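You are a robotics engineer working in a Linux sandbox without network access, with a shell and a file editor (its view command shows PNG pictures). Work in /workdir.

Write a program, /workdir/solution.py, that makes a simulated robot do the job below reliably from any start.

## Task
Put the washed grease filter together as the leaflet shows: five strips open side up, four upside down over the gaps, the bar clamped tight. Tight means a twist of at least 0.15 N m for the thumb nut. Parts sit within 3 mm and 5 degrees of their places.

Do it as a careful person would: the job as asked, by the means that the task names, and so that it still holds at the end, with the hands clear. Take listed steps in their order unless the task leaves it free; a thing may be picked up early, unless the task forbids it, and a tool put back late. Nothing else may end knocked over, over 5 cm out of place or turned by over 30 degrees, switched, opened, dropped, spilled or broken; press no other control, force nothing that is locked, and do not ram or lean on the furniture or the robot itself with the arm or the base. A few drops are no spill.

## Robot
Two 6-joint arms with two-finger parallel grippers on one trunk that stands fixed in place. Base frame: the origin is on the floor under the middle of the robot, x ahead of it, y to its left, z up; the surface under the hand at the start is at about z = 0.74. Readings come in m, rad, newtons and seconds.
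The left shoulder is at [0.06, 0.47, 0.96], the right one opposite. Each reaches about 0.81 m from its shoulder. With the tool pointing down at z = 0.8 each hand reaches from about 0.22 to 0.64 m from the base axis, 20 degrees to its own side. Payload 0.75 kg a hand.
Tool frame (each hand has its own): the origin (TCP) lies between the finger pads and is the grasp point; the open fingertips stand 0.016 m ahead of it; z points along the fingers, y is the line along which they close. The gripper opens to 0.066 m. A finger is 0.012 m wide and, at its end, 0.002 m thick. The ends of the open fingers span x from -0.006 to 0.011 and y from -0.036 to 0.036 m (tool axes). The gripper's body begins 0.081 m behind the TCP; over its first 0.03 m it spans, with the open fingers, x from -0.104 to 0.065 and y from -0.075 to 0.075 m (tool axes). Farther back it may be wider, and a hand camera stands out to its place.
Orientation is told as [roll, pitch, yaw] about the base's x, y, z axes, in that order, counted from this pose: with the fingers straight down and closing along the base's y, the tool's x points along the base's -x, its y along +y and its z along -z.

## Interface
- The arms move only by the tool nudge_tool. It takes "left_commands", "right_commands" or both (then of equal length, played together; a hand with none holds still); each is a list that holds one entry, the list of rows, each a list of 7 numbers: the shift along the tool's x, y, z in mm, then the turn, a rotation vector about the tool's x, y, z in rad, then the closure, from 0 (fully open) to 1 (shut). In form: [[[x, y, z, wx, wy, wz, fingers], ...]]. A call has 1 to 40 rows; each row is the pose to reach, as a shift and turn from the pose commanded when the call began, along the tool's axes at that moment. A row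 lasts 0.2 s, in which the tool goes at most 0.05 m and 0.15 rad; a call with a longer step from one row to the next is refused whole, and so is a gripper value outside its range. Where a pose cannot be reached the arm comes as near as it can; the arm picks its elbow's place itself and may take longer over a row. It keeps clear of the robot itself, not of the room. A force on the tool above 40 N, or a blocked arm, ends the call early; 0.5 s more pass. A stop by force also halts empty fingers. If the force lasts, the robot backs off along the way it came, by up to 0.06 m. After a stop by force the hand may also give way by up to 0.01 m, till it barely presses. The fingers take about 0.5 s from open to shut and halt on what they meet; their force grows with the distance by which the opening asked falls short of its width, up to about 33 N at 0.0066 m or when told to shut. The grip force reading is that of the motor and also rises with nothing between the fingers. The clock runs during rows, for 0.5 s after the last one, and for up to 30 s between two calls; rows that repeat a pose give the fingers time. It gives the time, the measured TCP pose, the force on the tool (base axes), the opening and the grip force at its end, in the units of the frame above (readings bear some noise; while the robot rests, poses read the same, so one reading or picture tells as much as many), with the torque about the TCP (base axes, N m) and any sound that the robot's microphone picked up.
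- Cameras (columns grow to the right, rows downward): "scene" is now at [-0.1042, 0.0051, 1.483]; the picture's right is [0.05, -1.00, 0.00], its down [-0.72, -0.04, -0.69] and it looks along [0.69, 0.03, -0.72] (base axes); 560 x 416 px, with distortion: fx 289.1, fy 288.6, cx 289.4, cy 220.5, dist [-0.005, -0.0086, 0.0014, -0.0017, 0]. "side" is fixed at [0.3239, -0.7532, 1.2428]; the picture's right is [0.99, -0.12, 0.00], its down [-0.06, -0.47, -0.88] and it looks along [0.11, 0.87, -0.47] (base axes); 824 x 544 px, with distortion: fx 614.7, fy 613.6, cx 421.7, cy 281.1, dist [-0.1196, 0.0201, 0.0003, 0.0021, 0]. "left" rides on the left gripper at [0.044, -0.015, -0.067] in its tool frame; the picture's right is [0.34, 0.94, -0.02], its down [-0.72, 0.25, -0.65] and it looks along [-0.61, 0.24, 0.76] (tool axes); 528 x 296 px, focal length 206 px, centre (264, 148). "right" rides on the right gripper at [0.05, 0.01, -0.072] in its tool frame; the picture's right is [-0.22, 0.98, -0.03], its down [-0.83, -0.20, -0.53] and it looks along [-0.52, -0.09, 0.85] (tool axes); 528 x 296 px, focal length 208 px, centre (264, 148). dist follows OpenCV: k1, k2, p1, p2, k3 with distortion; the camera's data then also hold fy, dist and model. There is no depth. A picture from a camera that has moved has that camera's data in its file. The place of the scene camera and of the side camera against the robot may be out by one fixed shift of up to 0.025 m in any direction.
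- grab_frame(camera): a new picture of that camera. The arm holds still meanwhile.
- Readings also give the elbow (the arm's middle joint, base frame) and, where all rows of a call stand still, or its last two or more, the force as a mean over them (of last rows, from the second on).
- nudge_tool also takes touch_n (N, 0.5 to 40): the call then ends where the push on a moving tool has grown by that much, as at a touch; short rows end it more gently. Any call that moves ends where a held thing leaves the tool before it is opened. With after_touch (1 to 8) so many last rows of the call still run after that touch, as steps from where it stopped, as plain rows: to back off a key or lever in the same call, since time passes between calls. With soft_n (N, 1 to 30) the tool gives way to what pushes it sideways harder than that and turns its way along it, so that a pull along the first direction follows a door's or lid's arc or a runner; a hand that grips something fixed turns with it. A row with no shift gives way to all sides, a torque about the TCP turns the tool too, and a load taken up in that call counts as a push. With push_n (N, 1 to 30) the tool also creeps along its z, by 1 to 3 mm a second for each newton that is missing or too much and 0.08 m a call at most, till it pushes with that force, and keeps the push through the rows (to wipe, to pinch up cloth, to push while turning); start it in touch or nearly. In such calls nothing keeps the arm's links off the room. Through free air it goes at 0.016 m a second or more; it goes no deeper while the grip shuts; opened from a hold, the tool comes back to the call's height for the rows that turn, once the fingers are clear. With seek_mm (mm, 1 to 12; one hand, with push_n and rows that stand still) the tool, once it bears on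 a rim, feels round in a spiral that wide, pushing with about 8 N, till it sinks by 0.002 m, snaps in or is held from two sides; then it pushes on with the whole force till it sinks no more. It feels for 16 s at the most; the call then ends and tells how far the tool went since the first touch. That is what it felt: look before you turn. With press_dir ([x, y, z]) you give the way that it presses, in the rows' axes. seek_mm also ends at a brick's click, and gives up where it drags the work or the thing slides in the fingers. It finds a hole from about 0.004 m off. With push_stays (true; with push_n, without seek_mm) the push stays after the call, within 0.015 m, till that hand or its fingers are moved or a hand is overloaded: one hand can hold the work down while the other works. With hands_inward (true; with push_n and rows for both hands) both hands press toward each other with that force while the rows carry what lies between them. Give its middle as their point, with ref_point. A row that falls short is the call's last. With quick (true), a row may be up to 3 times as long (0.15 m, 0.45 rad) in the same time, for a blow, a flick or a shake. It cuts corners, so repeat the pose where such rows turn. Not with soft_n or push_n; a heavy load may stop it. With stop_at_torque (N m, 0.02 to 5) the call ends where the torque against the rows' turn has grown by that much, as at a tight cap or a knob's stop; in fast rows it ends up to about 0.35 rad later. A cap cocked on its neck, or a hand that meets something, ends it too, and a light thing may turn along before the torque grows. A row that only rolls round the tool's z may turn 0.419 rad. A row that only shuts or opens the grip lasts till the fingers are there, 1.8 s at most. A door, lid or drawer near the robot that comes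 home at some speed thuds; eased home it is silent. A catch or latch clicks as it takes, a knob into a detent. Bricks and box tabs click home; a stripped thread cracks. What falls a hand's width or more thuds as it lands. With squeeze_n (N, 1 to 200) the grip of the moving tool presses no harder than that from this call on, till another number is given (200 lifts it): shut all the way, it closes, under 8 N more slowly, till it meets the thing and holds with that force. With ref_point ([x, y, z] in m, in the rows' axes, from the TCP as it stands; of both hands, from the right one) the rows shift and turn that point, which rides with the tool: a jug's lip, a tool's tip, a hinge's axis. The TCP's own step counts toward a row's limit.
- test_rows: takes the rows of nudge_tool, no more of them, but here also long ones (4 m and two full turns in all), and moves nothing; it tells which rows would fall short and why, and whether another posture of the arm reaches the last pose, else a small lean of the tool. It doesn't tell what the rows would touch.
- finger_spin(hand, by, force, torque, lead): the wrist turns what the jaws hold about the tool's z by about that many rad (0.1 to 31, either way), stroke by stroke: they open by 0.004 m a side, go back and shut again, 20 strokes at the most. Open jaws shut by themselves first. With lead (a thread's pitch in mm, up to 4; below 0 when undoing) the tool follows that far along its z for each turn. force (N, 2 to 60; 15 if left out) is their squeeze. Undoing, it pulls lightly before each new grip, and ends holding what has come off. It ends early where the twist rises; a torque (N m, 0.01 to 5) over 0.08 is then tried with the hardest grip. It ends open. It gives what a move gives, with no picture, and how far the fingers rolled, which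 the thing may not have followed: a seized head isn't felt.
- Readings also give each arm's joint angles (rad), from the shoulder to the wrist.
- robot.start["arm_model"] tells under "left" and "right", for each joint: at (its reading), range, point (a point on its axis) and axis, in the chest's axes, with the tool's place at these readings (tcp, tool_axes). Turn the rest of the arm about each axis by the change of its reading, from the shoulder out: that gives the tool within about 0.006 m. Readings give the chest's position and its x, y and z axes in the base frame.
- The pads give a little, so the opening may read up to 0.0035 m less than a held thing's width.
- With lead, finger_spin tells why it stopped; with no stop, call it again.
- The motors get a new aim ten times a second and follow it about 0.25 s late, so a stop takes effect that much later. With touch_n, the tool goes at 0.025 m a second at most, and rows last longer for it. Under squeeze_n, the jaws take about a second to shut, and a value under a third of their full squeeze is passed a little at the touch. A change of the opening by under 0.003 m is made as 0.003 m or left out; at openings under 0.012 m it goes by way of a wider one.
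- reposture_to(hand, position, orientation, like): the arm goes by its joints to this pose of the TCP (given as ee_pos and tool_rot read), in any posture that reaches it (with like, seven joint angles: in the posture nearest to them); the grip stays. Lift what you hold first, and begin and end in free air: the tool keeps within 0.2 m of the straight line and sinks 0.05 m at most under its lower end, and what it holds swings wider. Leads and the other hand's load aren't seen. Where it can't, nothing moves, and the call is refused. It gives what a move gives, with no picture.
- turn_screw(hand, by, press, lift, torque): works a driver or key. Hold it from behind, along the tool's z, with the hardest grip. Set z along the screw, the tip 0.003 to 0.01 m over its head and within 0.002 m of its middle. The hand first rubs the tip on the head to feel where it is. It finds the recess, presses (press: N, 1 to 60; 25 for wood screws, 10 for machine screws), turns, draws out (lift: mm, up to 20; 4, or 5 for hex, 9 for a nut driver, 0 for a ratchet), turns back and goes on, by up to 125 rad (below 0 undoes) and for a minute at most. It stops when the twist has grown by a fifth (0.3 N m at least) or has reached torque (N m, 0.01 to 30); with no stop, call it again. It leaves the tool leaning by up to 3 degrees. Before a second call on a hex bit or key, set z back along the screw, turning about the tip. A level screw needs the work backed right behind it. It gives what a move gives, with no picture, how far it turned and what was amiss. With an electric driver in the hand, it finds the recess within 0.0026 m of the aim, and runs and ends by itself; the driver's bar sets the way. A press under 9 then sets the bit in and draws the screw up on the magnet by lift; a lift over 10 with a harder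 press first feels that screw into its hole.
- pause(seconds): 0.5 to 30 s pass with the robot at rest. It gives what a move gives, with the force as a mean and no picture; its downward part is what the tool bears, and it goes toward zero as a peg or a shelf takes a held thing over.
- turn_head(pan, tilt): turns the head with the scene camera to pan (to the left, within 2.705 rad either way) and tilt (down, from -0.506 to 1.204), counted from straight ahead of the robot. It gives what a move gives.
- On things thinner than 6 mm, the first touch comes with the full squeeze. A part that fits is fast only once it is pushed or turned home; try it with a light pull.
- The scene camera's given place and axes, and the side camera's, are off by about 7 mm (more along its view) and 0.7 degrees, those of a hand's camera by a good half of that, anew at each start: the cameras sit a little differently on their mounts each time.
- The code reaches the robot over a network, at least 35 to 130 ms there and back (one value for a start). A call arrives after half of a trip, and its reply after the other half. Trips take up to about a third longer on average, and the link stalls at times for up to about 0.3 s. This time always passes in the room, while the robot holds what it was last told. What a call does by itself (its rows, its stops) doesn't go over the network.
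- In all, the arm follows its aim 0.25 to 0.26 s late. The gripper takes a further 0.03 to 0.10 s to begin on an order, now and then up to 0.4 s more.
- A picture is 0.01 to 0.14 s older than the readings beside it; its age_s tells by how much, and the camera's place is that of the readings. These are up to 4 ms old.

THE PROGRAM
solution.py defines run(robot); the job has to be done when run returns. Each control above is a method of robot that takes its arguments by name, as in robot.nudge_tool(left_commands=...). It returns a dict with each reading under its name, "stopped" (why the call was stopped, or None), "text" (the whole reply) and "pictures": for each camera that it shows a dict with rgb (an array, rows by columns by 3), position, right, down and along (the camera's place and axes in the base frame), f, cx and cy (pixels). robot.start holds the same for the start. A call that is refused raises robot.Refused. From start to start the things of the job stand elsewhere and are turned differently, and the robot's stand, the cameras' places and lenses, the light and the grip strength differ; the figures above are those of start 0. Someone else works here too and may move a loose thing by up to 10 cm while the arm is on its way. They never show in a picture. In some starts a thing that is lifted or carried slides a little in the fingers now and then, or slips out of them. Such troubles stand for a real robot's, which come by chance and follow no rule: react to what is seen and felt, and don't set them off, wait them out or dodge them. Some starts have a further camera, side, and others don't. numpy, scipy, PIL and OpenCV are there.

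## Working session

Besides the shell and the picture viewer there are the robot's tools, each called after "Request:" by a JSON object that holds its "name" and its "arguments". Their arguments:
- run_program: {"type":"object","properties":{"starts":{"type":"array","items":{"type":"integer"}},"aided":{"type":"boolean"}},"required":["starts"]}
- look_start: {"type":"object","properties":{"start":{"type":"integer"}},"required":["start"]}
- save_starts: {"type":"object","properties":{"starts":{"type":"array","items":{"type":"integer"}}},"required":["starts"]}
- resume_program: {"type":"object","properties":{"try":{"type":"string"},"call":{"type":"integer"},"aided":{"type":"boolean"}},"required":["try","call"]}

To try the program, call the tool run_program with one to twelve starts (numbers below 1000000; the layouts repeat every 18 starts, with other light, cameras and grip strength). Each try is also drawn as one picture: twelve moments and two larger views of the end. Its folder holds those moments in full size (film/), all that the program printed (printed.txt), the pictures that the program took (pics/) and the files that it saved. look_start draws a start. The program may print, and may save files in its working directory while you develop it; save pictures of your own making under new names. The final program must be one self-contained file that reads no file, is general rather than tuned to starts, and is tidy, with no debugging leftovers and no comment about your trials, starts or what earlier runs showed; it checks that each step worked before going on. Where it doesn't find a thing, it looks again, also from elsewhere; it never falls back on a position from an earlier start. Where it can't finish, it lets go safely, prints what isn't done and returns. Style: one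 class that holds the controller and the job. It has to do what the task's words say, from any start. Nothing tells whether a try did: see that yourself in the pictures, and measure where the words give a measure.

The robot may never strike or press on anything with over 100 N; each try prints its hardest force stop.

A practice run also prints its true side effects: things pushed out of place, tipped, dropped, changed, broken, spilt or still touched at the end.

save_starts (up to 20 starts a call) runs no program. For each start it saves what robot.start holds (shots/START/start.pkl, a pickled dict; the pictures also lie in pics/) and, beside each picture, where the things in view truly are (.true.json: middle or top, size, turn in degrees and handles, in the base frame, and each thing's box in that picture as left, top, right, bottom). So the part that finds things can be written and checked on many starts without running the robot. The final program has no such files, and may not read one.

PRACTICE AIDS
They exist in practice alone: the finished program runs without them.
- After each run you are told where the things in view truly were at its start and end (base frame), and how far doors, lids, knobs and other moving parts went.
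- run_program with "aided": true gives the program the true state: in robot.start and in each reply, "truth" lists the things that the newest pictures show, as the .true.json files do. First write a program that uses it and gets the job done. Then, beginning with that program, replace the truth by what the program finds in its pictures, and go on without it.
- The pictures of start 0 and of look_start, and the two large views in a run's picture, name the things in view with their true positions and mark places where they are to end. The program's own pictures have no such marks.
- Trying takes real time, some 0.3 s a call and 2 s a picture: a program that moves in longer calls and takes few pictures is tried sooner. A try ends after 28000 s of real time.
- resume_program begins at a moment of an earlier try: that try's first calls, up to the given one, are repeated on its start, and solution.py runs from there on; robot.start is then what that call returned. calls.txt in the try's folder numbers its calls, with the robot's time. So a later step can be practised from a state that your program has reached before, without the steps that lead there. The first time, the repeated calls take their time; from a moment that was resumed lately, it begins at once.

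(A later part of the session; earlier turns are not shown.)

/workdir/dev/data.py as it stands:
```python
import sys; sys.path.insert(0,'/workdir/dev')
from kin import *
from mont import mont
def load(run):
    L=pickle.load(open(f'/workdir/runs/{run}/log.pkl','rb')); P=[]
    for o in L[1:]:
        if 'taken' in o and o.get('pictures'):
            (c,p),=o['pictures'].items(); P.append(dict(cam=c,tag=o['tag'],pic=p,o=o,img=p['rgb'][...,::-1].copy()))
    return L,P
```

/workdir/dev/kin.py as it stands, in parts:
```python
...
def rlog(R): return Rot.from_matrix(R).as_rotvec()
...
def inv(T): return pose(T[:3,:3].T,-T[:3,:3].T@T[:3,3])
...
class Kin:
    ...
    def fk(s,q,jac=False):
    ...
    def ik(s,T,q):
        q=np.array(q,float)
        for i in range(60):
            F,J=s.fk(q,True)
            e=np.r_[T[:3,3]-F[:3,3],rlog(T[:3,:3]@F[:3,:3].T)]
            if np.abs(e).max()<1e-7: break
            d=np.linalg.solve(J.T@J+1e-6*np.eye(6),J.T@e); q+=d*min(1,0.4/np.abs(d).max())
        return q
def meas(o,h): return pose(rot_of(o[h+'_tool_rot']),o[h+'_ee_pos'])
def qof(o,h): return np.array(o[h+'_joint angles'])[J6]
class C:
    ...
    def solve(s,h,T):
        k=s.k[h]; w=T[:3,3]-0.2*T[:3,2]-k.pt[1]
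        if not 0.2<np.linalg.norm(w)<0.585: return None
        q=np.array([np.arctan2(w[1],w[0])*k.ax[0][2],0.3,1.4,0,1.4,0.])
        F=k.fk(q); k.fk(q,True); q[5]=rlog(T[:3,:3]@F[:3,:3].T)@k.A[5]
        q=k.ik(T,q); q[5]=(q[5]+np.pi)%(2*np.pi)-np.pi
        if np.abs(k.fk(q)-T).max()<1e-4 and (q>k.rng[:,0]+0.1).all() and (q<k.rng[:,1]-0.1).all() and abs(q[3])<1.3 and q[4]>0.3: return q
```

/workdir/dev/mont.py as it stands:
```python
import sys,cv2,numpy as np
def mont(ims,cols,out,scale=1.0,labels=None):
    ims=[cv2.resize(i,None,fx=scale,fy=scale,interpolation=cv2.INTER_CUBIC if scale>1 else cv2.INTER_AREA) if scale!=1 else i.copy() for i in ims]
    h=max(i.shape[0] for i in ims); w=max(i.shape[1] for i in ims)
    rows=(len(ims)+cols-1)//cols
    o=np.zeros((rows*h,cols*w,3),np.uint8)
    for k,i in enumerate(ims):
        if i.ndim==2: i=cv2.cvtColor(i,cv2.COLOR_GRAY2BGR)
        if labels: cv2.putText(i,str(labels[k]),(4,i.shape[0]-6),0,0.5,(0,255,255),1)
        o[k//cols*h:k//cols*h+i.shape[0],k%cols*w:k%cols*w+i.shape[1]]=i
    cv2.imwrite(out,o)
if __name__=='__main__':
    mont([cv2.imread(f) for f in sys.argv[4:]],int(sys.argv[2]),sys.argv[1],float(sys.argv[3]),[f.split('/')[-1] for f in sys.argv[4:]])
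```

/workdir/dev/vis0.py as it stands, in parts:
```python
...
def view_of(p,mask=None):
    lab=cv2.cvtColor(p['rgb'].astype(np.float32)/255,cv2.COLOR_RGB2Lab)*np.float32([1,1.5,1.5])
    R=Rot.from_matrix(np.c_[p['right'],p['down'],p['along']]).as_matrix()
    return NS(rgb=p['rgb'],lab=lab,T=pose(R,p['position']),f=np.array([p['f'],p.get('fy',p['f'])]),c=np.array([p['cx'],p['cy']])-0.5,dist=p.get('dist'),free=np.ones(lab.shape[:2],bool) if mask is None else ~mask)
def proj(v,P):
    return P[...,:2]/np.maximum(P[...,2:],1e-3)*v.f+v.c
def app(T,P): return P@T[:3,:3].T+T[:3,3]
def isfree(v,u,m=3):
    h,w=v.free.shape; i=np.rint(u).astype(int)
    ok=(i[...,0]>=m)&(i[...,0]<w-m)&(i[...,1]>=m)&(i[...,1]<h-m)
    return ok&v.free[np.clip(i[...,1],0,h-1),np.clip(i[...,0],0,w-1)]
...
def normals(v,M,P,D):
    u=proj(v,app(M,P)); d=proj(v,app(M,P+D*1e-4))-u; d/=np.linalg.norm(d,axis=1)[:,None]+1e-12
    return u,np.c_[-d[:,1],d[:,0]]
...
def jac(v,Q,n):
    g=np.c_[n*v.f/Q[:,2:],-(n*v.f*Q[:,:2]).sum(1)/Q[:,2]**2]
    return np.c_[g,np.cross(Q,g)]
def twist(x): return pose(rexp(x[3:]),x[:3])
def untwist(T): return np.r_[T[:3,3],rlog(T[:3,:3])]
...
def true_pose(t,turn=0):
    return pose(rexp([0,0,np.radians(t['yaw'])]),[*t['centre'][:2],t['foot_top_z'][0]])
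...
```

View /workdir/v/a.png

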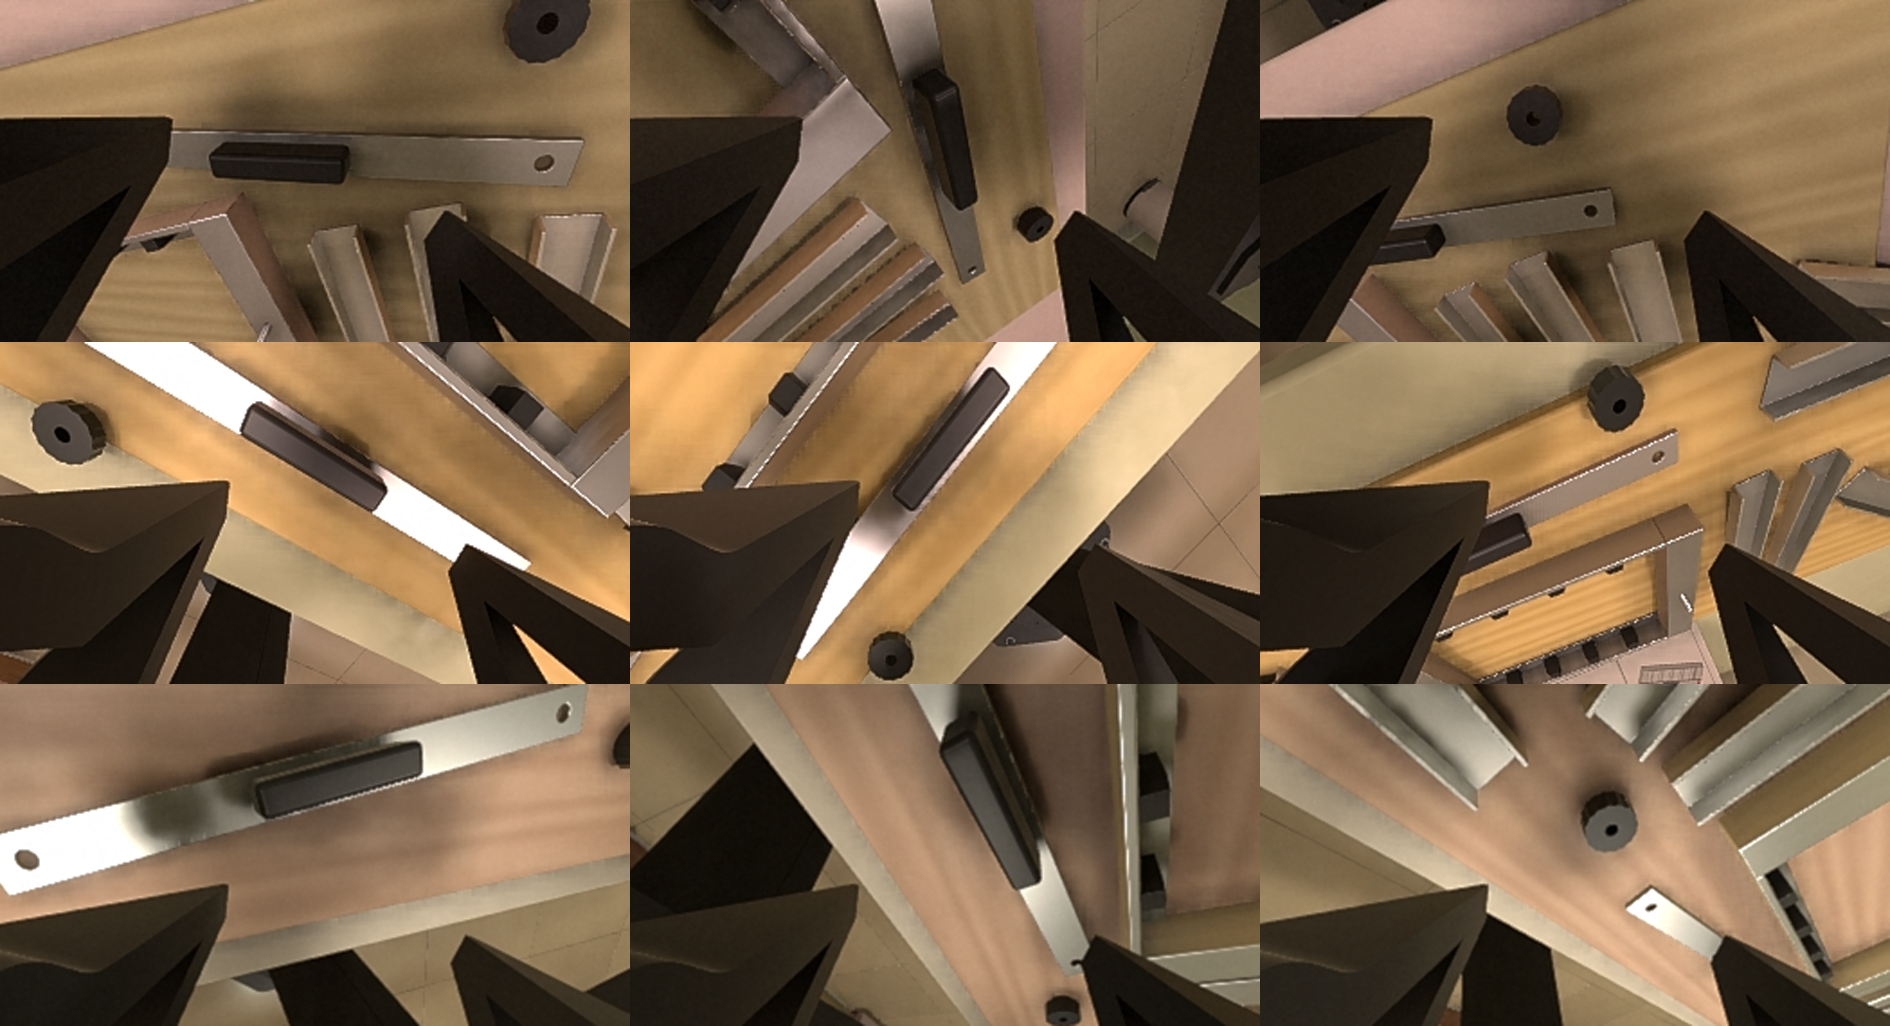

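```bash
cd /workdir; sed -i 's/^FR=dict.*/FR=dict(L=146.1,W=91.2,Wo=91.2,H=28.1,Li=116.85,Wi=86.45,Hl=28.1,Wl=69.15,zl=2.35,pitch=50,bw=8.05,bt=5.85,bm=21.1,bi=75.85,bh=25.9,sx=131.5,sr=2.6,sh=48.0)/' dev/vis0.py; cat > dev/k1.py <<'EOF'
from vis0 import *
from scipy.optimize import least_squares
fv=pickle.load(open('/workdir/dev/fv2.pkl','rb'))
def grav(k,q):
    T,J=k.fk(q,True); A,P=k.A,k.P
    ms=[(1,0.8,P[1]*0.33+P[2]*0.67),(2,0.33,(P[2]+P[3])/2),(3,0.42,(P[3]+P[4])/2),(4,0.12,P[4]+0.04*T[:3,2]),(5,0.65,T[:3,3]-0.1*T[:3,2]-0.01*T[:3,0])]
    return np.array([sum(m*np.cross(c-P[j],[0,0,-9.81])@A[j] for i,m,c in ms if i>=j) for j in range(6)])
for st in (0,1,2,3,10,13):
    L,P=load(f'005_start{st}'); fr=L[0]['truth'][0]; T=true_pose(fr)
    for h in ('left','right'):
        k=Kin(L[0],h); D=[]
        for a,i,M,sc,H in fv:
            if a==st and P[i]['cam']==h:
                o=P[i]['o']; Tm=meas(o,h); X=inv(Tm)@view_of(P[i]['pic']).T; q=k.ik(Tm,qof(o,h)); qc=k.ik(o['cmd'][h],q)
                D.append(NS(q=q,X=X,M=M,sc=sc,H=H,g=grav(k,q),e=q-qc,i=i))
        D.sort(key=lambda d:d.i)
        X0=D[0].X
        out=[]
        for mode in (0,1,2):
            sd=np.r_[[0.003]*3,[0.005]*3,[0.04]*6,[0.02 if mode else 1e-6]*6,[0.01 if mode>1 else 1e-6]*6,0.0003,0.0003,0.0003,0.005,0.002]
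            def res(x,raw=False):
                x=x*sd; F=T@twist(np.r_[x[24:27],0,0,x[27]]); r=[]
                for d in D:
                    M=d.M.copy(); M[:3,3]*=1+x[28]
                    Tt=F@inv(M)@inv(X0@twist(x[:6])); Tp=k.fk(d.q+x[6:12]+x[12:18]*d.g+x[18:24]*np.tanh(d.g/0.03))
                    r.append(np.r_[(Tt-Tp)[:3,3],rlog(Tt[:3,:3]@Tp[:3,:3].T)])
                    if raw: r[-1]=np.r_[r[-1],k.ik(Tt,d.q)-d.q]
                r=np.array(r)
                return r if raw else np.r_[(r/np.r_[[0.0007]*3,[0.004]*3]).ravel(),x/sd]
            o=least_squares(res,np.zeros(len(sd)),loss='soft_l1',f_scale=1.5); r=res(o.x,True); x=o.x*sd*1000
            print(st,h,mode,'rms',1.48*np.median(np.abs(r[:,:6]),0)*1000,'' if mode<2 else '\n   X %s off %s\n   sag %s play %s'%(x[:6],x[6:12],x[12:18],x[18:24]))
        if st==1:
            print(np.std([untwist(inv(X0)@d.X) for d in D],0)*1000)
            for d,e in zip(D,r): print(d.i,round(d.sc,2),d.q,(e[6:]*1000).round(),d.g[1:],(d.e*1000).round())
EOF
export OMP_NUM_THREADS=1; time python3 dev/k1.py
```

```text
0 left 0 rms [0.49 0.48 0.35 1.54 3.1  1.77] 
0 left 1 rms [0.5  0.48 0.29 2.36 2.97 1.64] 
0 left 2 rms [0.52 0.48 0.29 2.34 2.99 1.66] 
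   X [-1.58 -2.28  2.51 -5.63 -0.1  -0.43] off [  5.69   3.33  -7.35 -11.01  -8.01  25.57]
   sag [-0.   -0.16  2.74 -5.23 -5.78 -0.15] play [ 0.    0.21 -0.46 -0.15  0.07  0.29]
0 right 0 rms [0.44 0.49 0.55 2.94 4.41 1.47] 
0 right 1 rms [0.43 0.51 0.5  2.95 4.38 1.34] 
0 right 2 rms [0.43 0.54 0.5  2.62 4.09 1.55] 
   X [ 1.12 -2.61 -3.19  1.03  1.32  1.32] off [ 32.75   9.38   0.39 -79.65 -14.93  44.69]
   sag [-0.   -0.46 -0.34 -2.94 -0.   -0.02] play [ 0.    0.58  0.02  0.1  -0.6   1.24]
1 left 0 rms [0.57 0.55 0.72 2.33 3.37 1.35] 
1 left 1 rms [0.69 0.57 0.66 1.7  3.14 1.14] 
1 left 2 rms [0.66 0.52 0.65 1.62 3.01 1.34] 
   X [  0.23   1.86 -12.43  -2.48   0.84   0.45] off [-15.93  -1.2   14.05  33.45   7.89   5.56]
   sag [-0.    0.03 -3.27  1.54 -1.29 -0.49] play [ 0.   -0.07  0.86 -1.43 -0.87  0.77]
[0.15 0.24 0.12 0.57 0.5  0.97]
12 0.72 [ 0.61  0.7   1.19  0.34  0.93 -2.37] [-19.   4.  -8.  38.  17.   2.] [ 8.44  3.62 -0.22  0.15 -0.03] [ 5. -3.  6.  9.  2.  1.]
13 0.71 [ 0.8   0.6   1.01  0.02  1.22 -1.94] [ -9.   8. -19.  22.  26.  12.] [ 8.2   3.81 -0.07  0.19 -0.02] [ -9.  21.   9.  12.  -1. -10.]
14 0.73 [ 0.76  0.4   1.52  0.19  0.74 -1.76] [-12.  -3.   5.  25.   5.  14.] [ 7.18  3.72 -0.14  0.3  -0.03] [  3.  16.  -3.   9.   1. -11.]
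15 0.74 [ 0.75  0.56  1.47  0.24  0.65 -1.76] [-19.  -1.   2.  38.  10.   2.] [ 7.77  3.55 -0.14  0.28 -0.03] [  7.  -7.  10.   9.   7. -11.]
16 0.71 [ 0.79  0.31  1.8  -0.03  0.42 -1.6 ] [-17.  -2.   3.  31.   8.   9.] [ 6.49  3.5  -0.05  0.39 -0.04] [ -8.  15. -10.  20.  10. -20.]
18 0.72 [ 0.85  0.48  1.39 -0.2   1.03 -1.06] [-16.   0.   0.  34.  10.   5.] [ 7.5   3.65  0.06  0.19 -0.02] [ -5. -10.  12.   5.  -0.  -5.]
20 0.73 [ 0.82  0.82  0.94 -0.09  1.27 -0.99] [-15.   2.  -2.  34.  11.   7.] [ 8.91  3.66  0.    0.11 -0.01] [ 1. -3.  4.  3.  5. -2.]
23 0.7 [ 0.98  0.66  0.89 -0.31  1.45 -0.4 ] [-14.  -6.  14.  30.  -0.   9.] [ 8.43  3.78  0.18  0.15 -0.02] [-4. -4. -0.  7.  8.  1.]
24 0.7 [0.63 0.65 1.29 0.3  0.9  0.1 ] [-14.  -5.   6.  31.   3.   8.] [ 8.28  3.65 -0.13  0.24  0.02] [ 3. -7. -6.  9.  9. -9.]
26 0.66 [ 0.99  0.42  1.41 -0.24  1.2   0.64] [-17.   1.   3.  33.   7.   4.] [ 7.2   3.64  0.18  0.12 -0.01] [ -7.  12.   6.  10.  -1. -11.]
27 0.7 [ 0.96  0.76  0.89 -0.29  1.41  0.66] [-14.   1.   1.  29.   8.   7.] [ 8.76  3.72  0.23  0.1  -0.01] [  8. -11.  17.   8.  -4.  -4.]
28 0.68 [0.82 0.79 1.02 0.01 1.03 0.67] [-14.   2.  -3.  27.  11.  12.] [8.92 3.76 0.03 0.25 0.01] [ 3. -7. -4.  7. -1. -4.]
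29 0.68 [ 0.87  0.47  1.64 -0.1   0.57  0.9 ] [-17.  -1.   5.  28.   3.  11.] [7.28 3.44 0.07 0.34 0.02] [ -4.  18.  -8.  16.   3. -16.]
30 0.7 [0.8  0.76 0.88 0.32 1.21 1.1 ] [-15.   8. -16.  30.  20.  12.] [ 8.86  3.83 -0.14  0.21  0.02] [ 6. -0. -4. -2. 10. -1.]
32 0.7 [ 0.98  0.56  1.15 -0.17  1.24  1.67] [-17.  -2.   6.  34.   5.   6.] [7.96 3.71 0.17 0.12 0.01] [ -9. -10.  13.  13.  -1.  -9.]
34 0.71 [ 0.97  0.66  1.11 -0.27  1.27  1.82] [-15.  -2.   7.  30.   4.   7.] [8.27 3.61 0.23 0.04 0.01] [-10.  19.  -6.  12.  -1. -10.]
35 0.71 [ 0.87  0.57  1.4  -0.09  0.57  2.03] [-14.  -3.  10.  23.  -1.  13.] [7.99 3.71 0.08 0.36 0.03] [  4.  18.  -6.  13.   3. -10.]
37 0.72 [0.56 0.57 1.32 0.34 0.85 2.55] [-17.  -3.   5.  35.   4.   6.] [ 7.93  3.66 -0.14  0.19 -0.  ] [-4. -6.  9. 16.  7. -6.]
1 right 0 rms [0.8  1.03 0.44 4.94 3.87 1.44] 
1 right 1 rms [0.65 0.93 0.44 5.61 3.9  2.19] 
1 right 2 rms [0.63 1.01 0.44 6.26 3.87 1.73] 
   X [ 2.1   3.   -2.03 -9.16 -1.9  -2.  ] off [-11.4   -7.54   0.17  44.02 -31.   -19.12]
   sag [  0.    -0.24   5.65  -3.06 -17.56  -0.32] play [-0.   -0.47  0.01 -0.17 -3.86 -3.68]
[0.23 0.25 0.19 0.77 0.53 0.75]
49 0.68 [ 0.61  0.39  1.28  0.01  1.16 -2.46] [-16. -16.  36.  53. -52. -25.] [ 7.17  3.76 -0.05  0.16 -0.01] [-0. -2.  7. -9.  6. -2.]
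50 0.71 [ 0.88  0.77  0.89 -0.37  1.34 -1.61] [-10. -13.  28.  42. -41. -14.] [ 8.77  3.69  0.18  0.08 -0.01] [-3.  1.  3. -5.  6. -3.]
54 0.67 [ 0.89  0.65  1.18 -0.25  0.97 -0.91] [-11.  -6.   8.  45. -25. -21.] [ 8.39  3.76  0.08  0.25 -0.03] [ -3.  29. -19.  -7.  18.  -5.]
55 0.67 [ 0.69  0.73  0.74  0.08  1.69 -0.83] [-15. -18.  36.  47. -44. -24.] [ 8.55  3.63 -0.1   0.03  0.  ] [  4.  -0.   4. -11.   2. -10.]
56 0.7 [ 0.94  0.8   0.88 -0.29  1.43 -0.69] [-10. -11.  23.  42. -36. -15.] [ 8.84  3.67  0.15  0.06 -0.02] [ -1.   8. -20.  -8.  10.  -7.]
57 0.68 [ 0.75  0.79  0.89  0.33  1.27 -0.26] [-16. -15.  31.  55. -42. -33.] [ 8.94  3.8  -0.22  0.18  0.02] [  4.  30. -15. -14.  20.  -5.]
59 0.68 [ 1.07  0.58  1.15 -0.19  1.07  0.41] [ -9.  -7.  15.  36. -34. -15.] [ 8.19  3.86  0.13  0.28 -0.  ] [ -4.  -2.  17. -12.  -3.  -5.]
60 0.68 [0.78 0.12 1.91 0.04 0.58 0.46] [-12.  -7.   9.  46. -26. -22.] [5.56 3.63 0.01 0.39 0.02] [  7.  17.  -9. -24.   7.  17.]
62 0.65 [ 1.01  0.82  1.07 -0.43  1.13  0.59] [-10.  -7.  15.  40. -33. -13.] [ 8.84  3.61  0.26  0.11 -0.02] [ -3.   5. -11.  -8.  12.  -3.]
63 0.66 [0.82 0.34 1.61 0.04 0.86 0.68] [ -1.  -9.  28.  23. -53.  -2.] [6.78 3.64 0.02 0.27 0.01] [  2.  22. -13.  -8.  10.  -3.]
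64 0.68 [0.85 0.39 1.48 0.17 0.85 0.7 ] [ -9. -10.  22.  41. -41. -18.] [ 7.2   3.77 -0.04  0.31  0.02] [ -3.  -1.   5. -13.   9.  -3.]
65 0.68 [ 0.97  0.84  0.94 -0.44  1.27  0.82] [-14. -21.  43.  43. -53. -17.] [ 8.96  3.66  0.31  0.08 -0.02] [-3. -3. 12. -8.  1. -1.]
66 0.68 [0.64 0.66 1.09 0.27 1.29 0.88] [-21.   3.  -2.  57. -16. -28.] [ 8.33  3.68 -0.12  0.11  0.02] [ 2. 30. -5. -7. 11. -4.]
67 0.68 [ 1.14  0.78  0.88 -0.43  1.35  1.01] [-10. -11.  23.  39. -36. -14.] [ 8.83  3.73  0.32  0.1  -0.01] [-2.  6. -3. -5.  7. -9.]
68 0.67 [ 0.96  0.4   1.55 -0.31  0.89  1.64] [ -9.  -9.  20.  38. -38. -14.] [7.04 3.56 0.21 0.17 0.02] [  6.  23. -10. -13.  10.   0.]
69 0.67 [ 1.    0.92  0.75 -0.44  1.47  1.69] [-10. -39.  78.  38. -71.  -2.] [ 9.14  3.61  0.34 -0.01  0.  ] [-6.  6. -5. -1.  7. -3.]
71 0.68 [ 0.94  0.45  1.28 -0.03  0.96  1.83] [-10. -17.  36.  41. -52. -18.] [7.59 3.86 0.08 0.29 0.03] [ -0.  -2.  11. -13.   4.   3.]
72 0.71 [0.68 0.45 1.39 0.05 0.76 2.93] [-16.  -9.  21.  58. -40. -31.] [ 7.5   3.78 -0.01  0.29  0.  ] [ 4. 11. -1. -9.  3. -0.]
2 left 0 rms [0.25 0.37 0.31 2.13 1.68 2.22] 
2 left 1 rms [0.37 0.36 0.42 1.63 1.51 1.82] 
2 left 2 rms [0.35 0.36 0.42 1.63 1.57 1.77] 
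   X [-0.58 -5.76 -5.84  3.42 -0.69 -0.9 ] off [-23.22   9.01   0.94  49.28  18.79  49.05]
   sag [-0.   -0.4  -2.45 -5.33  2.32 -0.15] play [-0.    0.56  0.06 -0.54 -0.14 -0.17]
2 right 0 rms [0.81 0.8  0.84 2.61 2.32 1.77] 
2 right 1 rms [0.71 0.44 0.89 2.33 2.08 1.62] 
2 right 2 rms [0.64 0.45 0.9  2.49 1.89 2.09] 
   X [-4.69  2.45 -2.23 -1.25  0.29 -0.21] off [-42.82 -21.59  -1.61 109.25   7.18 -93.43]
   sag [-0.    1.27  4.57  5.21 -0.58 -0.03] play [ 0.   -1.27 -0.1  -1.2   0.45 -2.05]
3 left 0 rms [0.48 0.36 0.5  2.25 3.14 2.01] 
3 left 1 rms [0.32 0.41 0.59 2.12 3.1  1.94] 
3 left 2 rms [0.33 0.42 0.59 2.02 3.12 1.98] 
   X [-5.43  1.69  0.36 -4.02  0.94  0.82] off [ 24.84  -1.96  -3.07 -57.12 -26.7   29.52]
   sag [-0.   -0.03  3.66  4.26 -6.14 -0.22] play [-0.   -0.12 -0.19 -0.23 -1.46  0.05]
3 right 0 rms [0.67 1.   1.02 2.33 3.2  1.25] 
3 right 1 rms [0.6  0.83 0.99 4.21 4.51 1.45] 
3 right 2 rms [0.62 0.83 0.99 4.3  4.27 1.5 ] 
   X [ 0.95 -0.44  6.08 -2.14  1.57  1.21] off [ -6.89 -21.77  15.25  40.47 -21.15   8.61]
   sag [ -0.     0.88   1.04   4.55 -20.     0.17] play [ 0.   -1.28  0.93  0.23 -1.25 -1.59]
10 left 0 rms [0.53 0.86 0.39 2.57 3.79 1.7 ] 
10 left 1 rms [0.55 0.83 0.41 3.54 3.3  1.49] 
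10 left 2 rms [0.57 0.79 0.4  3.13 3.11 1.68] 
   X [-1.94  3.02 -4.54  0.53  1.88  2.9 ] off [ 15.91  -9.82   5.2  -21.09 -33.27 -53.96]
   sag [-0.    0.73  1.45  8.21 -0.82  0.41] play [ 0.   -0.61  0.32  0.68 -0.93  1.73]
10 right 0 rms [0.32 0.61 0.67 1.91 1.68 2.21] 
10 right 1 rms [0.32 0.53 0.59 1.48 1.45 2.01] 
10 right 2 rms [0.33 0.53 0.6  1.1  2.01 1.93] 
   X [ 1.73  2.41  8.57 -2.33  4.36  2.72] off [ -0.46  -1.91   6.09  15.54 -17.6   -6.25]
   sag [  0.     0.06  -0.75  -1.85 -11.57  -0.24] play [-0.   -0.12  0.38 -0.12 -1.06 -2.17]
13 left 0 rms [0.41 0.43 0.52 1.98 2.68 1.33] 
13 left 1 rms [0.42 0.48 0.48 2.33 2.41 1.51] 
13 left 2 rms [0.38 0.47 0.48 2.44 2.32 1.39] 
   X [-2.97  0.95 -3.28 -0.2   0.16  0.65] off [ -8.61   3.68 -12.09  17.66  13.98  -6.71]
   sag [ 0.   -0.22  2.2  -2.75 -1.29 -0.25] play [ 0.    0.23 -0.74  0.14  1.64 -0.47]
13 right 0 rms [0.56 0.38 0.39 1.93 3.15 0.94] 
13 right 1 rms [0.58 0.38 0.44 1.99 2.8  1.08] 
13 right 2 rms [0.58 0.33 0.44 1.9  2.74 0.89] 
   X [ 1.84  2.07  3.98 -6.46 -0.47 -1.22] off [  6.71  10.24 -19.52 -17.86   0.72 -27.79]
   sag [ 0.   -0.21  4.02 -1.73 -5.79 -0.06] play [-0.    0.63 -1.16 -0.52 -1.37  0.46]
real	0m33.030s
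user	0m32.900s
sys	0m0.240s
```

```bash
cd /workdir
python3 -c "
import sys,glob; sys.path.insert(0,'dev')
from data import *
ims=[]
for st in (3,13):
  L,P=load(f'005_start{st}')
  for p in P:
    if p['tag']=='grip':
        print(p['o'][p['cam']+'_finger_gap'],end=' ')
        if p['o'][p['cam']+'_finger_gap']>0.02: ims.append((255*(p['img']/255.)**0.5).astype(np.uint8))
mont(ims,3,'v/a.png',1.2)
s=pickle.load(open('shots/7/start.pkl','rb')); ims=[]
for i in (7,2,11,9,13,16):
  s=pickle.load(open(f'shots/{i}/start.pkl','rb')); p=s['pictures']['side']; h='right' if p['position'][1]<0 else 'left'
  d=np.array(s[h+'_ee_pos'])+[0,0,0.07]-p['position']; u=int(d@p['right']/(d@p['along'])*p['f']+p['cx']); v=int(d@p['down']/(d@p['along'])*p['f']+p['cy'])
  ims.append((255*(p['rgb'][max(v-130,0):v+130,max(0,u-150):u+150,::-1]/255.)**0.6).astype(np.uint8))
mont(ims,3,'v/b.png',1.8)
"
```

```text
0.066 0.0459 0.0301 0.013 0.066 0.0459 0.0301 0.013 0.0659 0.046 0.03 0.0129 0.0659 0.046 0.03 0.0129 
```

View /workdir/v/a.png

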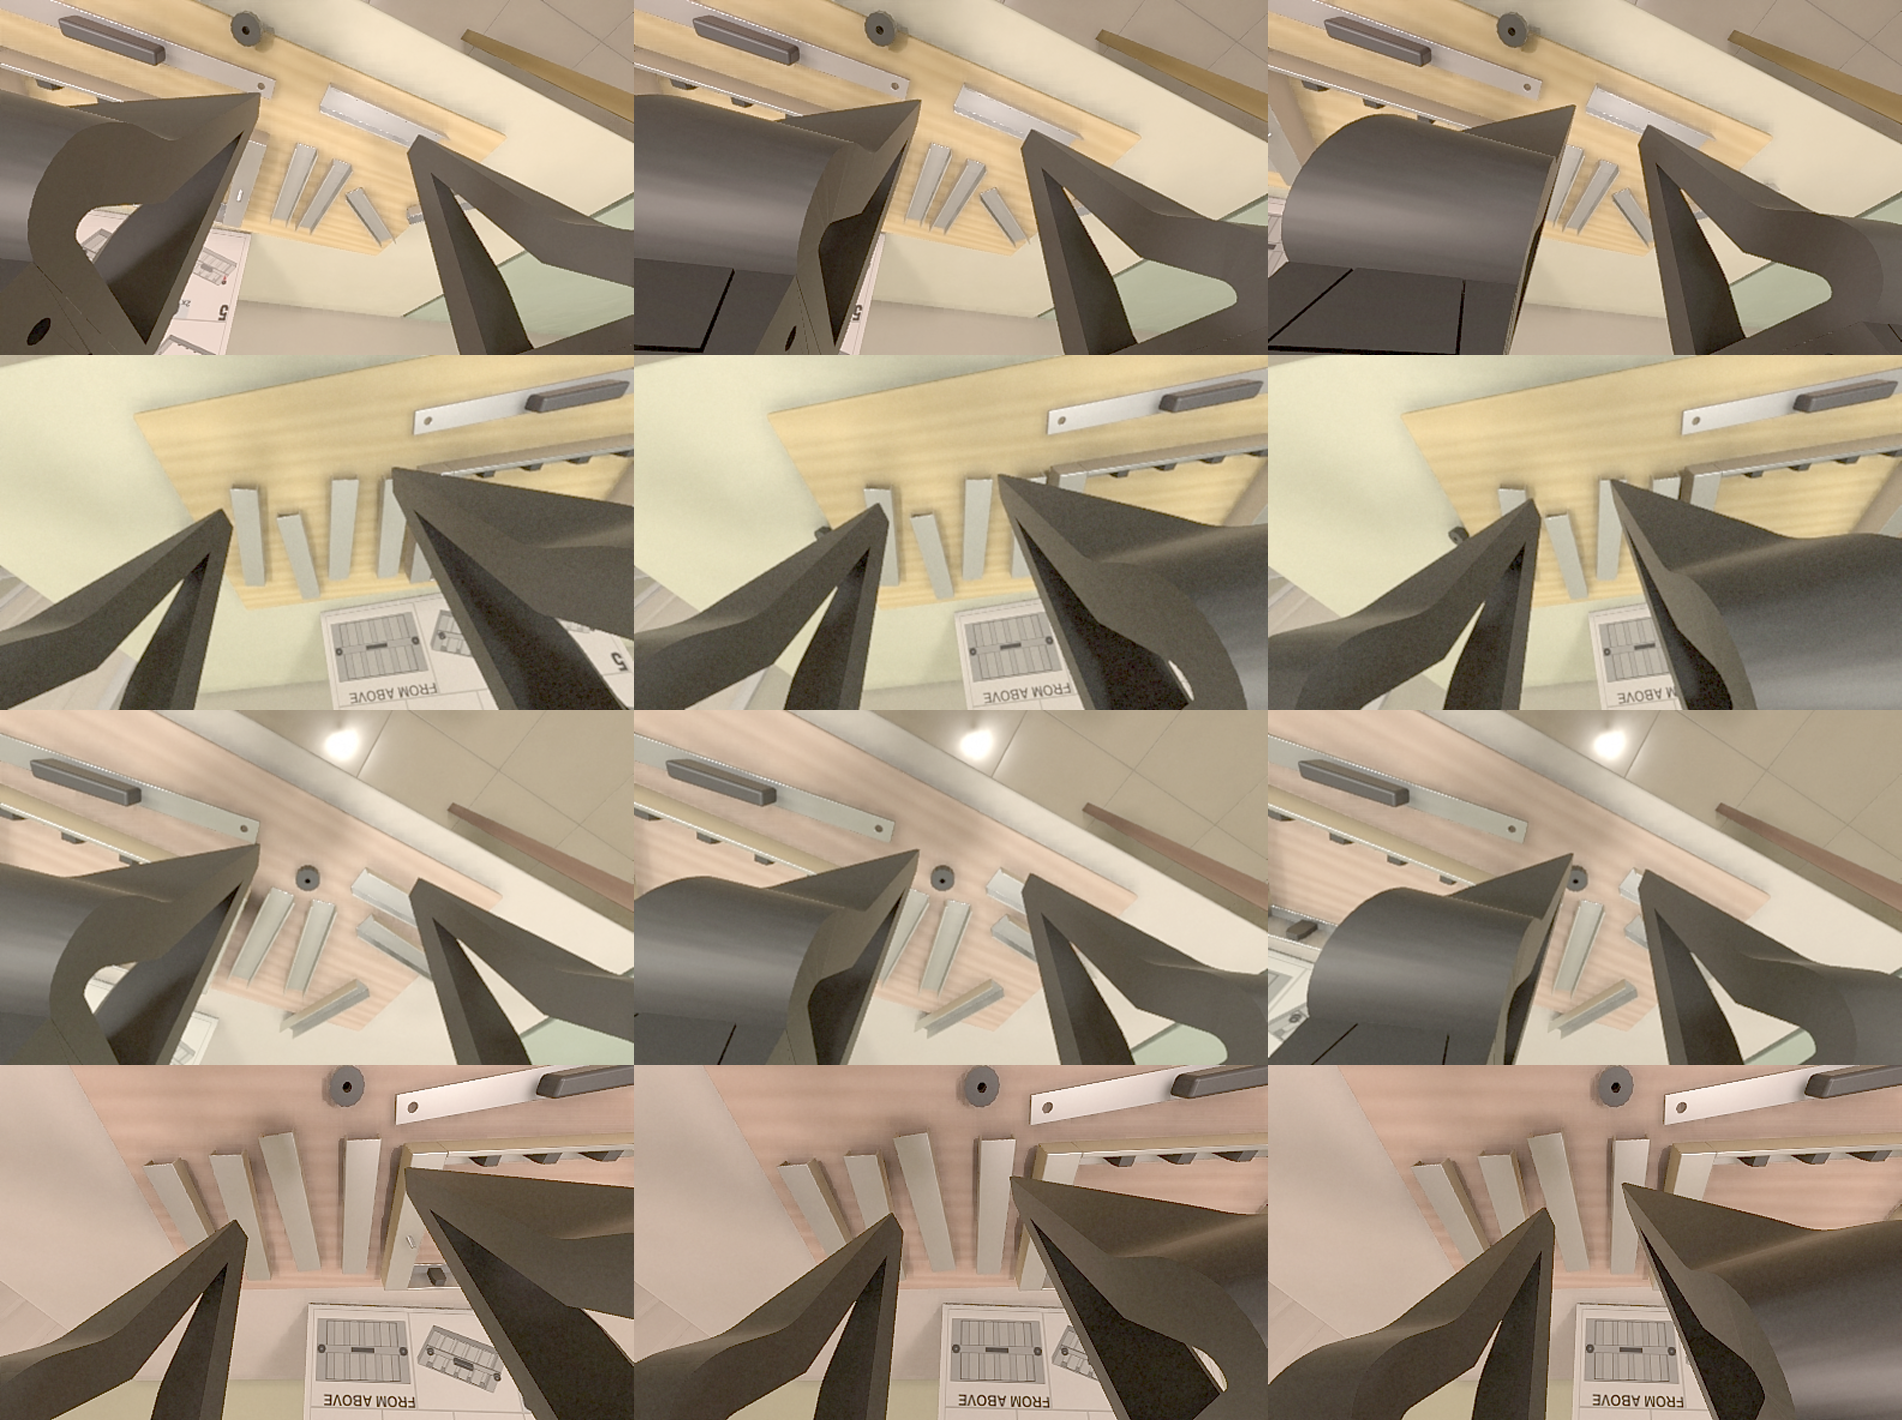

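View /workdir/v/b.png

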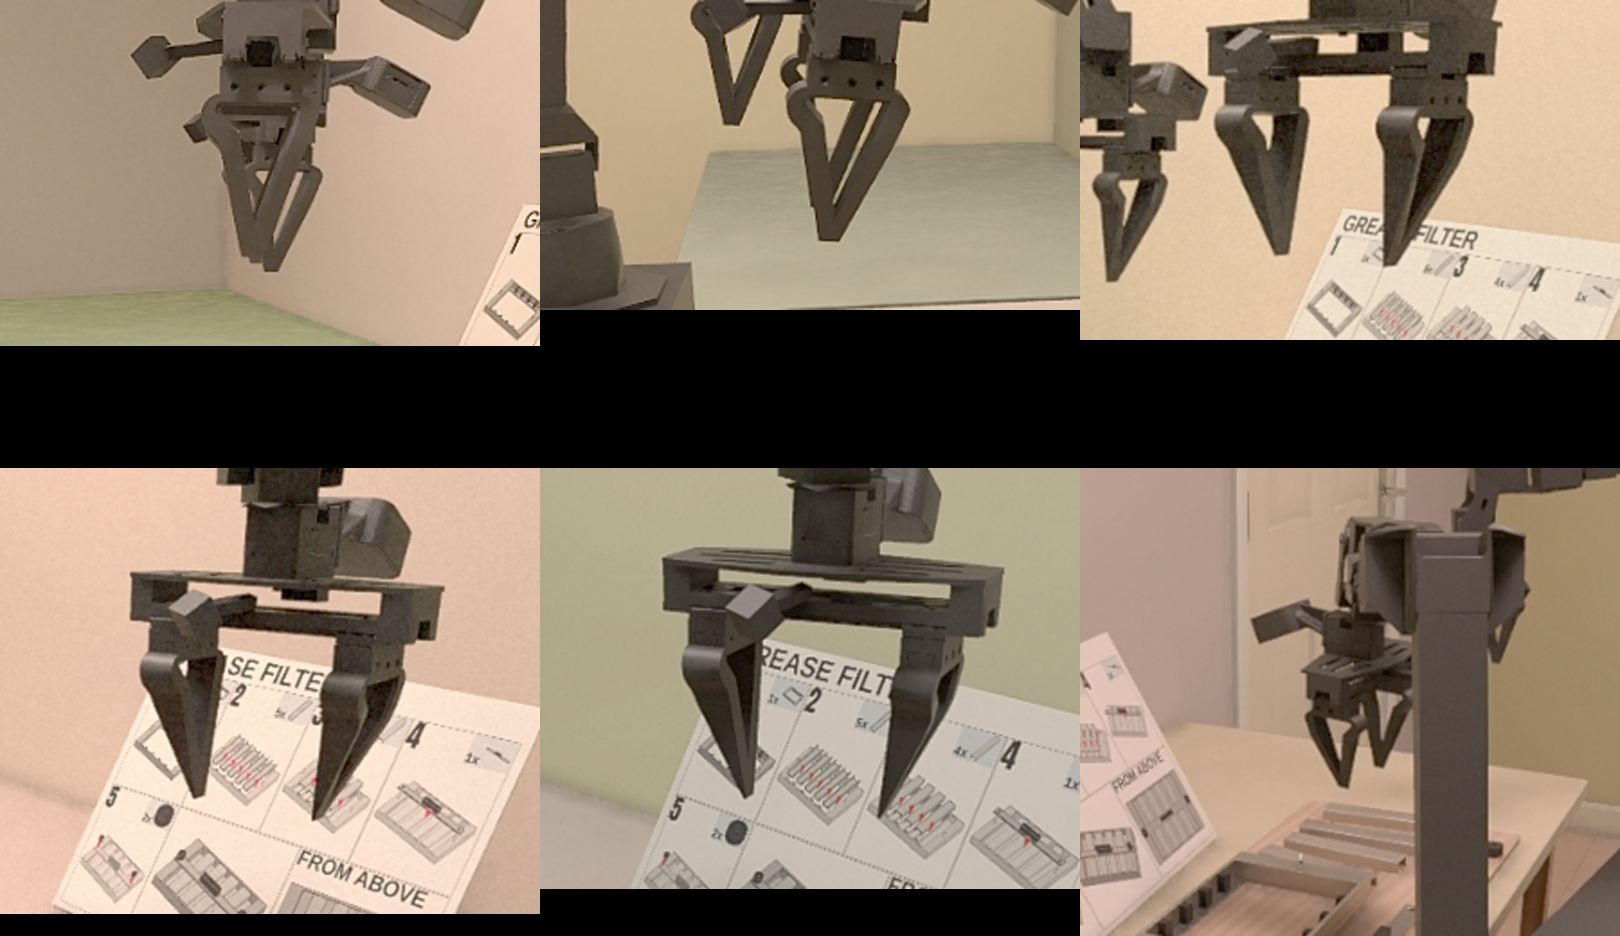

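```bash
cd /workdir; cat > dev/g1.py <<'EOF'
from vis0 import *
import glob
from scipy.optimize import least_squares
G={}
for f in 'np':
    for k,v in dict(xa=-4,xb=7,y0=0,t0=2,xa2=-27,xb2=19,t2=16,y2=0).items(): G[f+k]=v
G['nz']=16.;G['pz']=16.
def fing(g,gap):
    E=[]
    for f,s in (('n',-1),('p',1)):
        a=NS(**{k[1:]:v for k,v in g.items() if k[0]==f}); y=gap*500
        o=[(a.xa2,s*(y+a.y2),-39),(a.xa,s*(y+a.y0),a.z),(a.xb,s*(y+a.y0),a.z),(a.xb,s*(y+a.y0+a.t0),a.z),(a.xb2,s*(y+a.t2),-14)]
        for i,n in enumerate((30,8,0,24)):
            p,q=np.array(o[i]),np.array(o[i+1])
            for t in np.linspace(0.12,0.9,n): E.append(np.r_[(p+(q-p)*t)/1000,-s*(q-p)/np.linalg.norm(q-p)])
    E=np.array(E); return E[:,:3],E[:,3:]
def meas_f(v,M,P,D,reach):
    u,n=normals(v,M,P,D); s=np.arange(-reach-1.5,reach+1.6,0.5); t=np.c_[n[:,1],-n[:,0]]; prof=0
    for a in (-1,0,1):
        g=(u[:,None]+s[:,None]*n[:,None]+a*t[:,None]).astype(np.float32)
        prof=prof+cv2.remap(v.lab[...,0].copy(),g[...,0],g[...,1],cv2.INTER_CUBIC,borderMode=cv2.BORDER_REPLICATE)/3
    g=(prof[:,4:]+prof[:,3:-1]-prof[:,1:-3]-prof[:,:-4])/3; s=s[3:-3]
    a,b,c=g[:,:-2],g[:,1:-1],g[:,2:]; k=b.argmax(1); i=np.arange(len(P)); a,b,c=a[i,k],b[i,k],c[i,k]
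    off=s[k]+0.25*(c-a)/np.maximum(2*b-a-c,1e-6); ok=(b>5)&(b>=a)&(b>=c)&isfree(v,u)
    return u,n,off*ok,ok
C_=[]
for f in sorted(glob.glob('/workdir/shots/*/start.pkl')):
    s=pickle.load(open(f,'rb')); st=int(f.split('/')[-2])
    P=load(f'005_start{st}')[1] if st in (0,1,2,3,10,13) else []
    for h in ('left','right'):
        V=[(view_of(s['pictures'][h]),s[h+'_finger_gap'])]; X=inv(meas(s,h))@V[0][0].T
        V+=[(view_of(p['pic']),p['o'][h+'_finger_gap']) for p in P if p['cam']==h and p['tag']=='grip' and p['o'][h+'_finger_gap']>0.04]
        C_.append(NS(V=V,M0=inv(X),M=inv(X),st=st,h=h))
sd=np.r_[[0.003]*3,[0.004]*3]; rng=np.random.default_rng(0)
for c in C_:
    v,gap=c.V[0]; P,D=fing(G,gap); u,n=normals(v,c.M,P,D); Q=app(c.M,P); X=rng.normal(size=(3000,3))*0.004
    Lm=cv2.GaussianBlur(np.minimum(v.lab[...,0],35),(0,0),1.5); U=proj(v,Q+X[:,None]); f=lambda U:cv2.remap(Lm,U[...,0].astype('f'),U[...,1].astype('f'),1,borderMode=1)
    sc=(f(U+3*n)-f(U-3*n)).mean(1); c.M=twist(np.r_[X[sc.argmax()],0,0,0])@c.M
free=list(G)
for it,reach in enumerate([12]*4+[6]*4+[3]*6):
    Hs=np.eye(len(free))*0.01; bs=np.zeros(len(free)); R=[]
    for c in C_:
        for inner in range(2):
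            Js=[];Gs=[];ys=[];ws=[]
            for v,gap in c.V:
                P,D=fing(G,gap); u,n,y,ok=meas_f(v,c.M,P,D,reach); J=jac(v,app(c.M,P),n); w=ok/(1+(y/(reach/6))**2)
                Js.append(J); ys.append(y); ws.append(w)
                if inner: Gs.append(np.array([(((fing({**G,k:G[k]+1},gap)[0]-P)@c.M[:3,:3].T)*J[:,:3]).sum(1) for k in free]).T)
            J,y,w=np.vstack(Js),np.hstack(ys),np.hstack(ws)
            A=np.linalg.inv((J.T*w)@J+np.diag(sd**-2.)); b=(J.T*w)@y-untwist(c.M@inv(c.M0))/sd**2
            if not inner: c.M=twist(A@b)@c.M
        Gm=np.vstack(Gs); B=(Gm.T*w)@J; Hs+=(Gm.T*w)@Gm-B@A@B.T; bs+=(Gm.T*w)@y-B@A@b; c.A,c.B,c.b=A,B,b; c.rms=np.median(np.abs(y[w>0])); c.ok=w.mean(); R.append(ys[0])
    d=np.linalg.solve(Hs,bs)
    for k,x in zip(free,d): G[k]+=x
    for c in C_: c.M=twist(c.A@(c.b-c.B.T@d))@c.M
    if it>10: print(np.mean([c.rms for c in C_]),' '.join(f'{k}={G[k]:.2f}' for k in free))
print(np.sqrt(np.diag(np.linalg.inv(Hs))))
print(np.median(R,0).round(1))
print(np.array([c.ok for c in C_]))
print(np.std([untwist(c.M0@inv(c.M))*1000 for c in C_],0))
for c in C_:
    if len(c.V)>1: print(c.st,c.h,untwist(c.M0@inv(c.M))*1000,np.sqrt(np.diag(c.A))*1000,round(c.rms,2))
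EOF
export OMP_NUM_THREADS=1; time python3 dev/g1.py
```

```text
0.10832494368346837 nxa=-1.19 nxb=8.34 ny0=-0.30 nt0=2.43 nxa2=-21.16 nxb2=14.58 nt2=15.54 ny2=5.16 pxa=-1.30 pxb=8.43 py0=0.34 pt0=2.00 pxa2=-21.22 pxb2=14.83 pt2=15.54 py2=5.80 nz=16.87 pz=17.10
0.10665468466826357 nxa=-1.17 nxb=8.36 ny0=-0.32 nt0=2.43 nxa2=-21.11 nxb2=14.60 nt2=15.50 ny2=5.13 pxa=-1.27 pxb=8.46 py0=0.35 pt0=1.98 pxa2=-21.17 pxb2=14.84 pt2=15.54 py2=5.81 nz=16.80 pz=17.03
0.10442535389358035 nxa=-1.15 nxb=8.38 ny0=-0.33 nt0=2.44 nxa2=-21.06 nxb2=14.61 nt2=15.46 ny2=5.12 pxa=-1.24 pxb=8.50 py0=0.36 pt0=1.97 pxa2=-21.14 pxb2=14.84 pt2=15.56 py2=5.82 nz=16.74 pz=16.97
[0.44 0.44 0.42 0.36 0.49 0.44 0.57 0.43 0.44 0.44 0.42 0.33 0.49 0.44 0.55 0.43 0.48 0.47]
[ 0.  0.  0.  0.  0.  0.  0.  0.  0.  0. -0.  0. -0. -0. -0. -0. -0. -0. -0. -0.  0.  0.  0.  0. -0.  0. -0.  0.  0.  0.  0.  0. -0.  0. -0.  0.  0. -0. -0. -0. -0. -0. -0. -0.  0. -0.  0.  0.  0.
 -0.  0.  0. -0.  0. -0. -0. -0.  0. -0.  0. -0.  0.  0.  0.  0. -0.  0.  0. -0.  0. -0. -0. -0.  0. -0.  0. -0. -0. -0. -0.  0. -0.  0.  0.  0.  0. -0.  0. -0.  0. -0. -0.  0.  0.  0. -0.  0. -0.
 -0. -0. -0. -0. -0. -0. -0. -0.  0.  0. -0. -0. -0.  0.  0. -0. -0.  0.  0. -0. -0.  0.  0.  0. -0.  0.]
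[0.92 0.92 0.94 0.92 0.89 0.93 0.87 0.83 0.82 0.94 0.94 0.93 0.28 0.91 0.92 0.84 0.89 0.93 0.92 0.94 0.92 0.94 0.92 0.93 0.84 0.89 0.91 0.92 0.91 0.43 0.92 0.94 0.94 0.91 0.92 0.94 0.95 0.91 0.93
 0.88 0.91 0.87 0.93 0.85 0.94 0.48 0.38 0.9  0.88 0.95 0.95 0.96]
[2.66 3.28 5.41 1.9  1.8  3.91]
0 left [-1.5  -3.13  4.3  -2.67  0.87 -1.77] [0.18 0.19 0.11 2.21 2.06 0.95] 0.07
0 right [ 1.33 -4.39 -1.58  0.72 -2.28  5.76] [0.26 0.25 0.16 2.69 2.52 1.12] 0.09
1 left [  0.2    1.52 -11.82   0.77   4.01  -3.98] [0.28 0.28 0.16 2.75 2.54 1.08] 0.09
1 right [ 2.75  1.81  0.43 -4.21 -4.75  0.33] [0.19 0.2  0.1  2.22 2.02 0.95] 0.07
10 left [-0.83  2.13 -3.62  2.3   3.31  1.96] [0.22 0.23 0.13 2.42 2.16 0.91] 0.08
10 right [ 2.59  1.43  9.73  0.5  -0.31  6.46] [0.15 0.17 0.1  2.05 1.79 0.75] 0.07
13 left [ -5.48  15.93 -20.5   -4.5    0.27   0.21] [0.4  0.51 0.42 3.67 3.51 2.8 ] 0.67
13 right [ 1.25  0.44  5.94 -5.99  1.72 -3.89] [0.22 0.21 0.12 2.47 2.36 1.02] 0.09
2 left [-0.66 -6.82 -4.28  4.91 -0.92  3.56] [0.31 0.26 0.16 2.76 2.79 1.3 ] 0.09
2 right [-3.7   2.43 -1.69  1.14 -2.3  -0.3 ] [0.24 0.24 0.13 2.49 2.34 0.95] 0.08
3 left [-4.86  2.04  1.56 -2.36 -0.47  0.8 ] [0.21 0.23 0.15 2.49 2.21 0.98] 0.07
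3 right [ 1.21 -1.    7.6  -0.15 -0.33 -1.07] [0.22 0.2  0.13 2.46 2.36 0.96] 0.06
real	0m24.920s
user	0m24.743s
sys	0m0.280s
```

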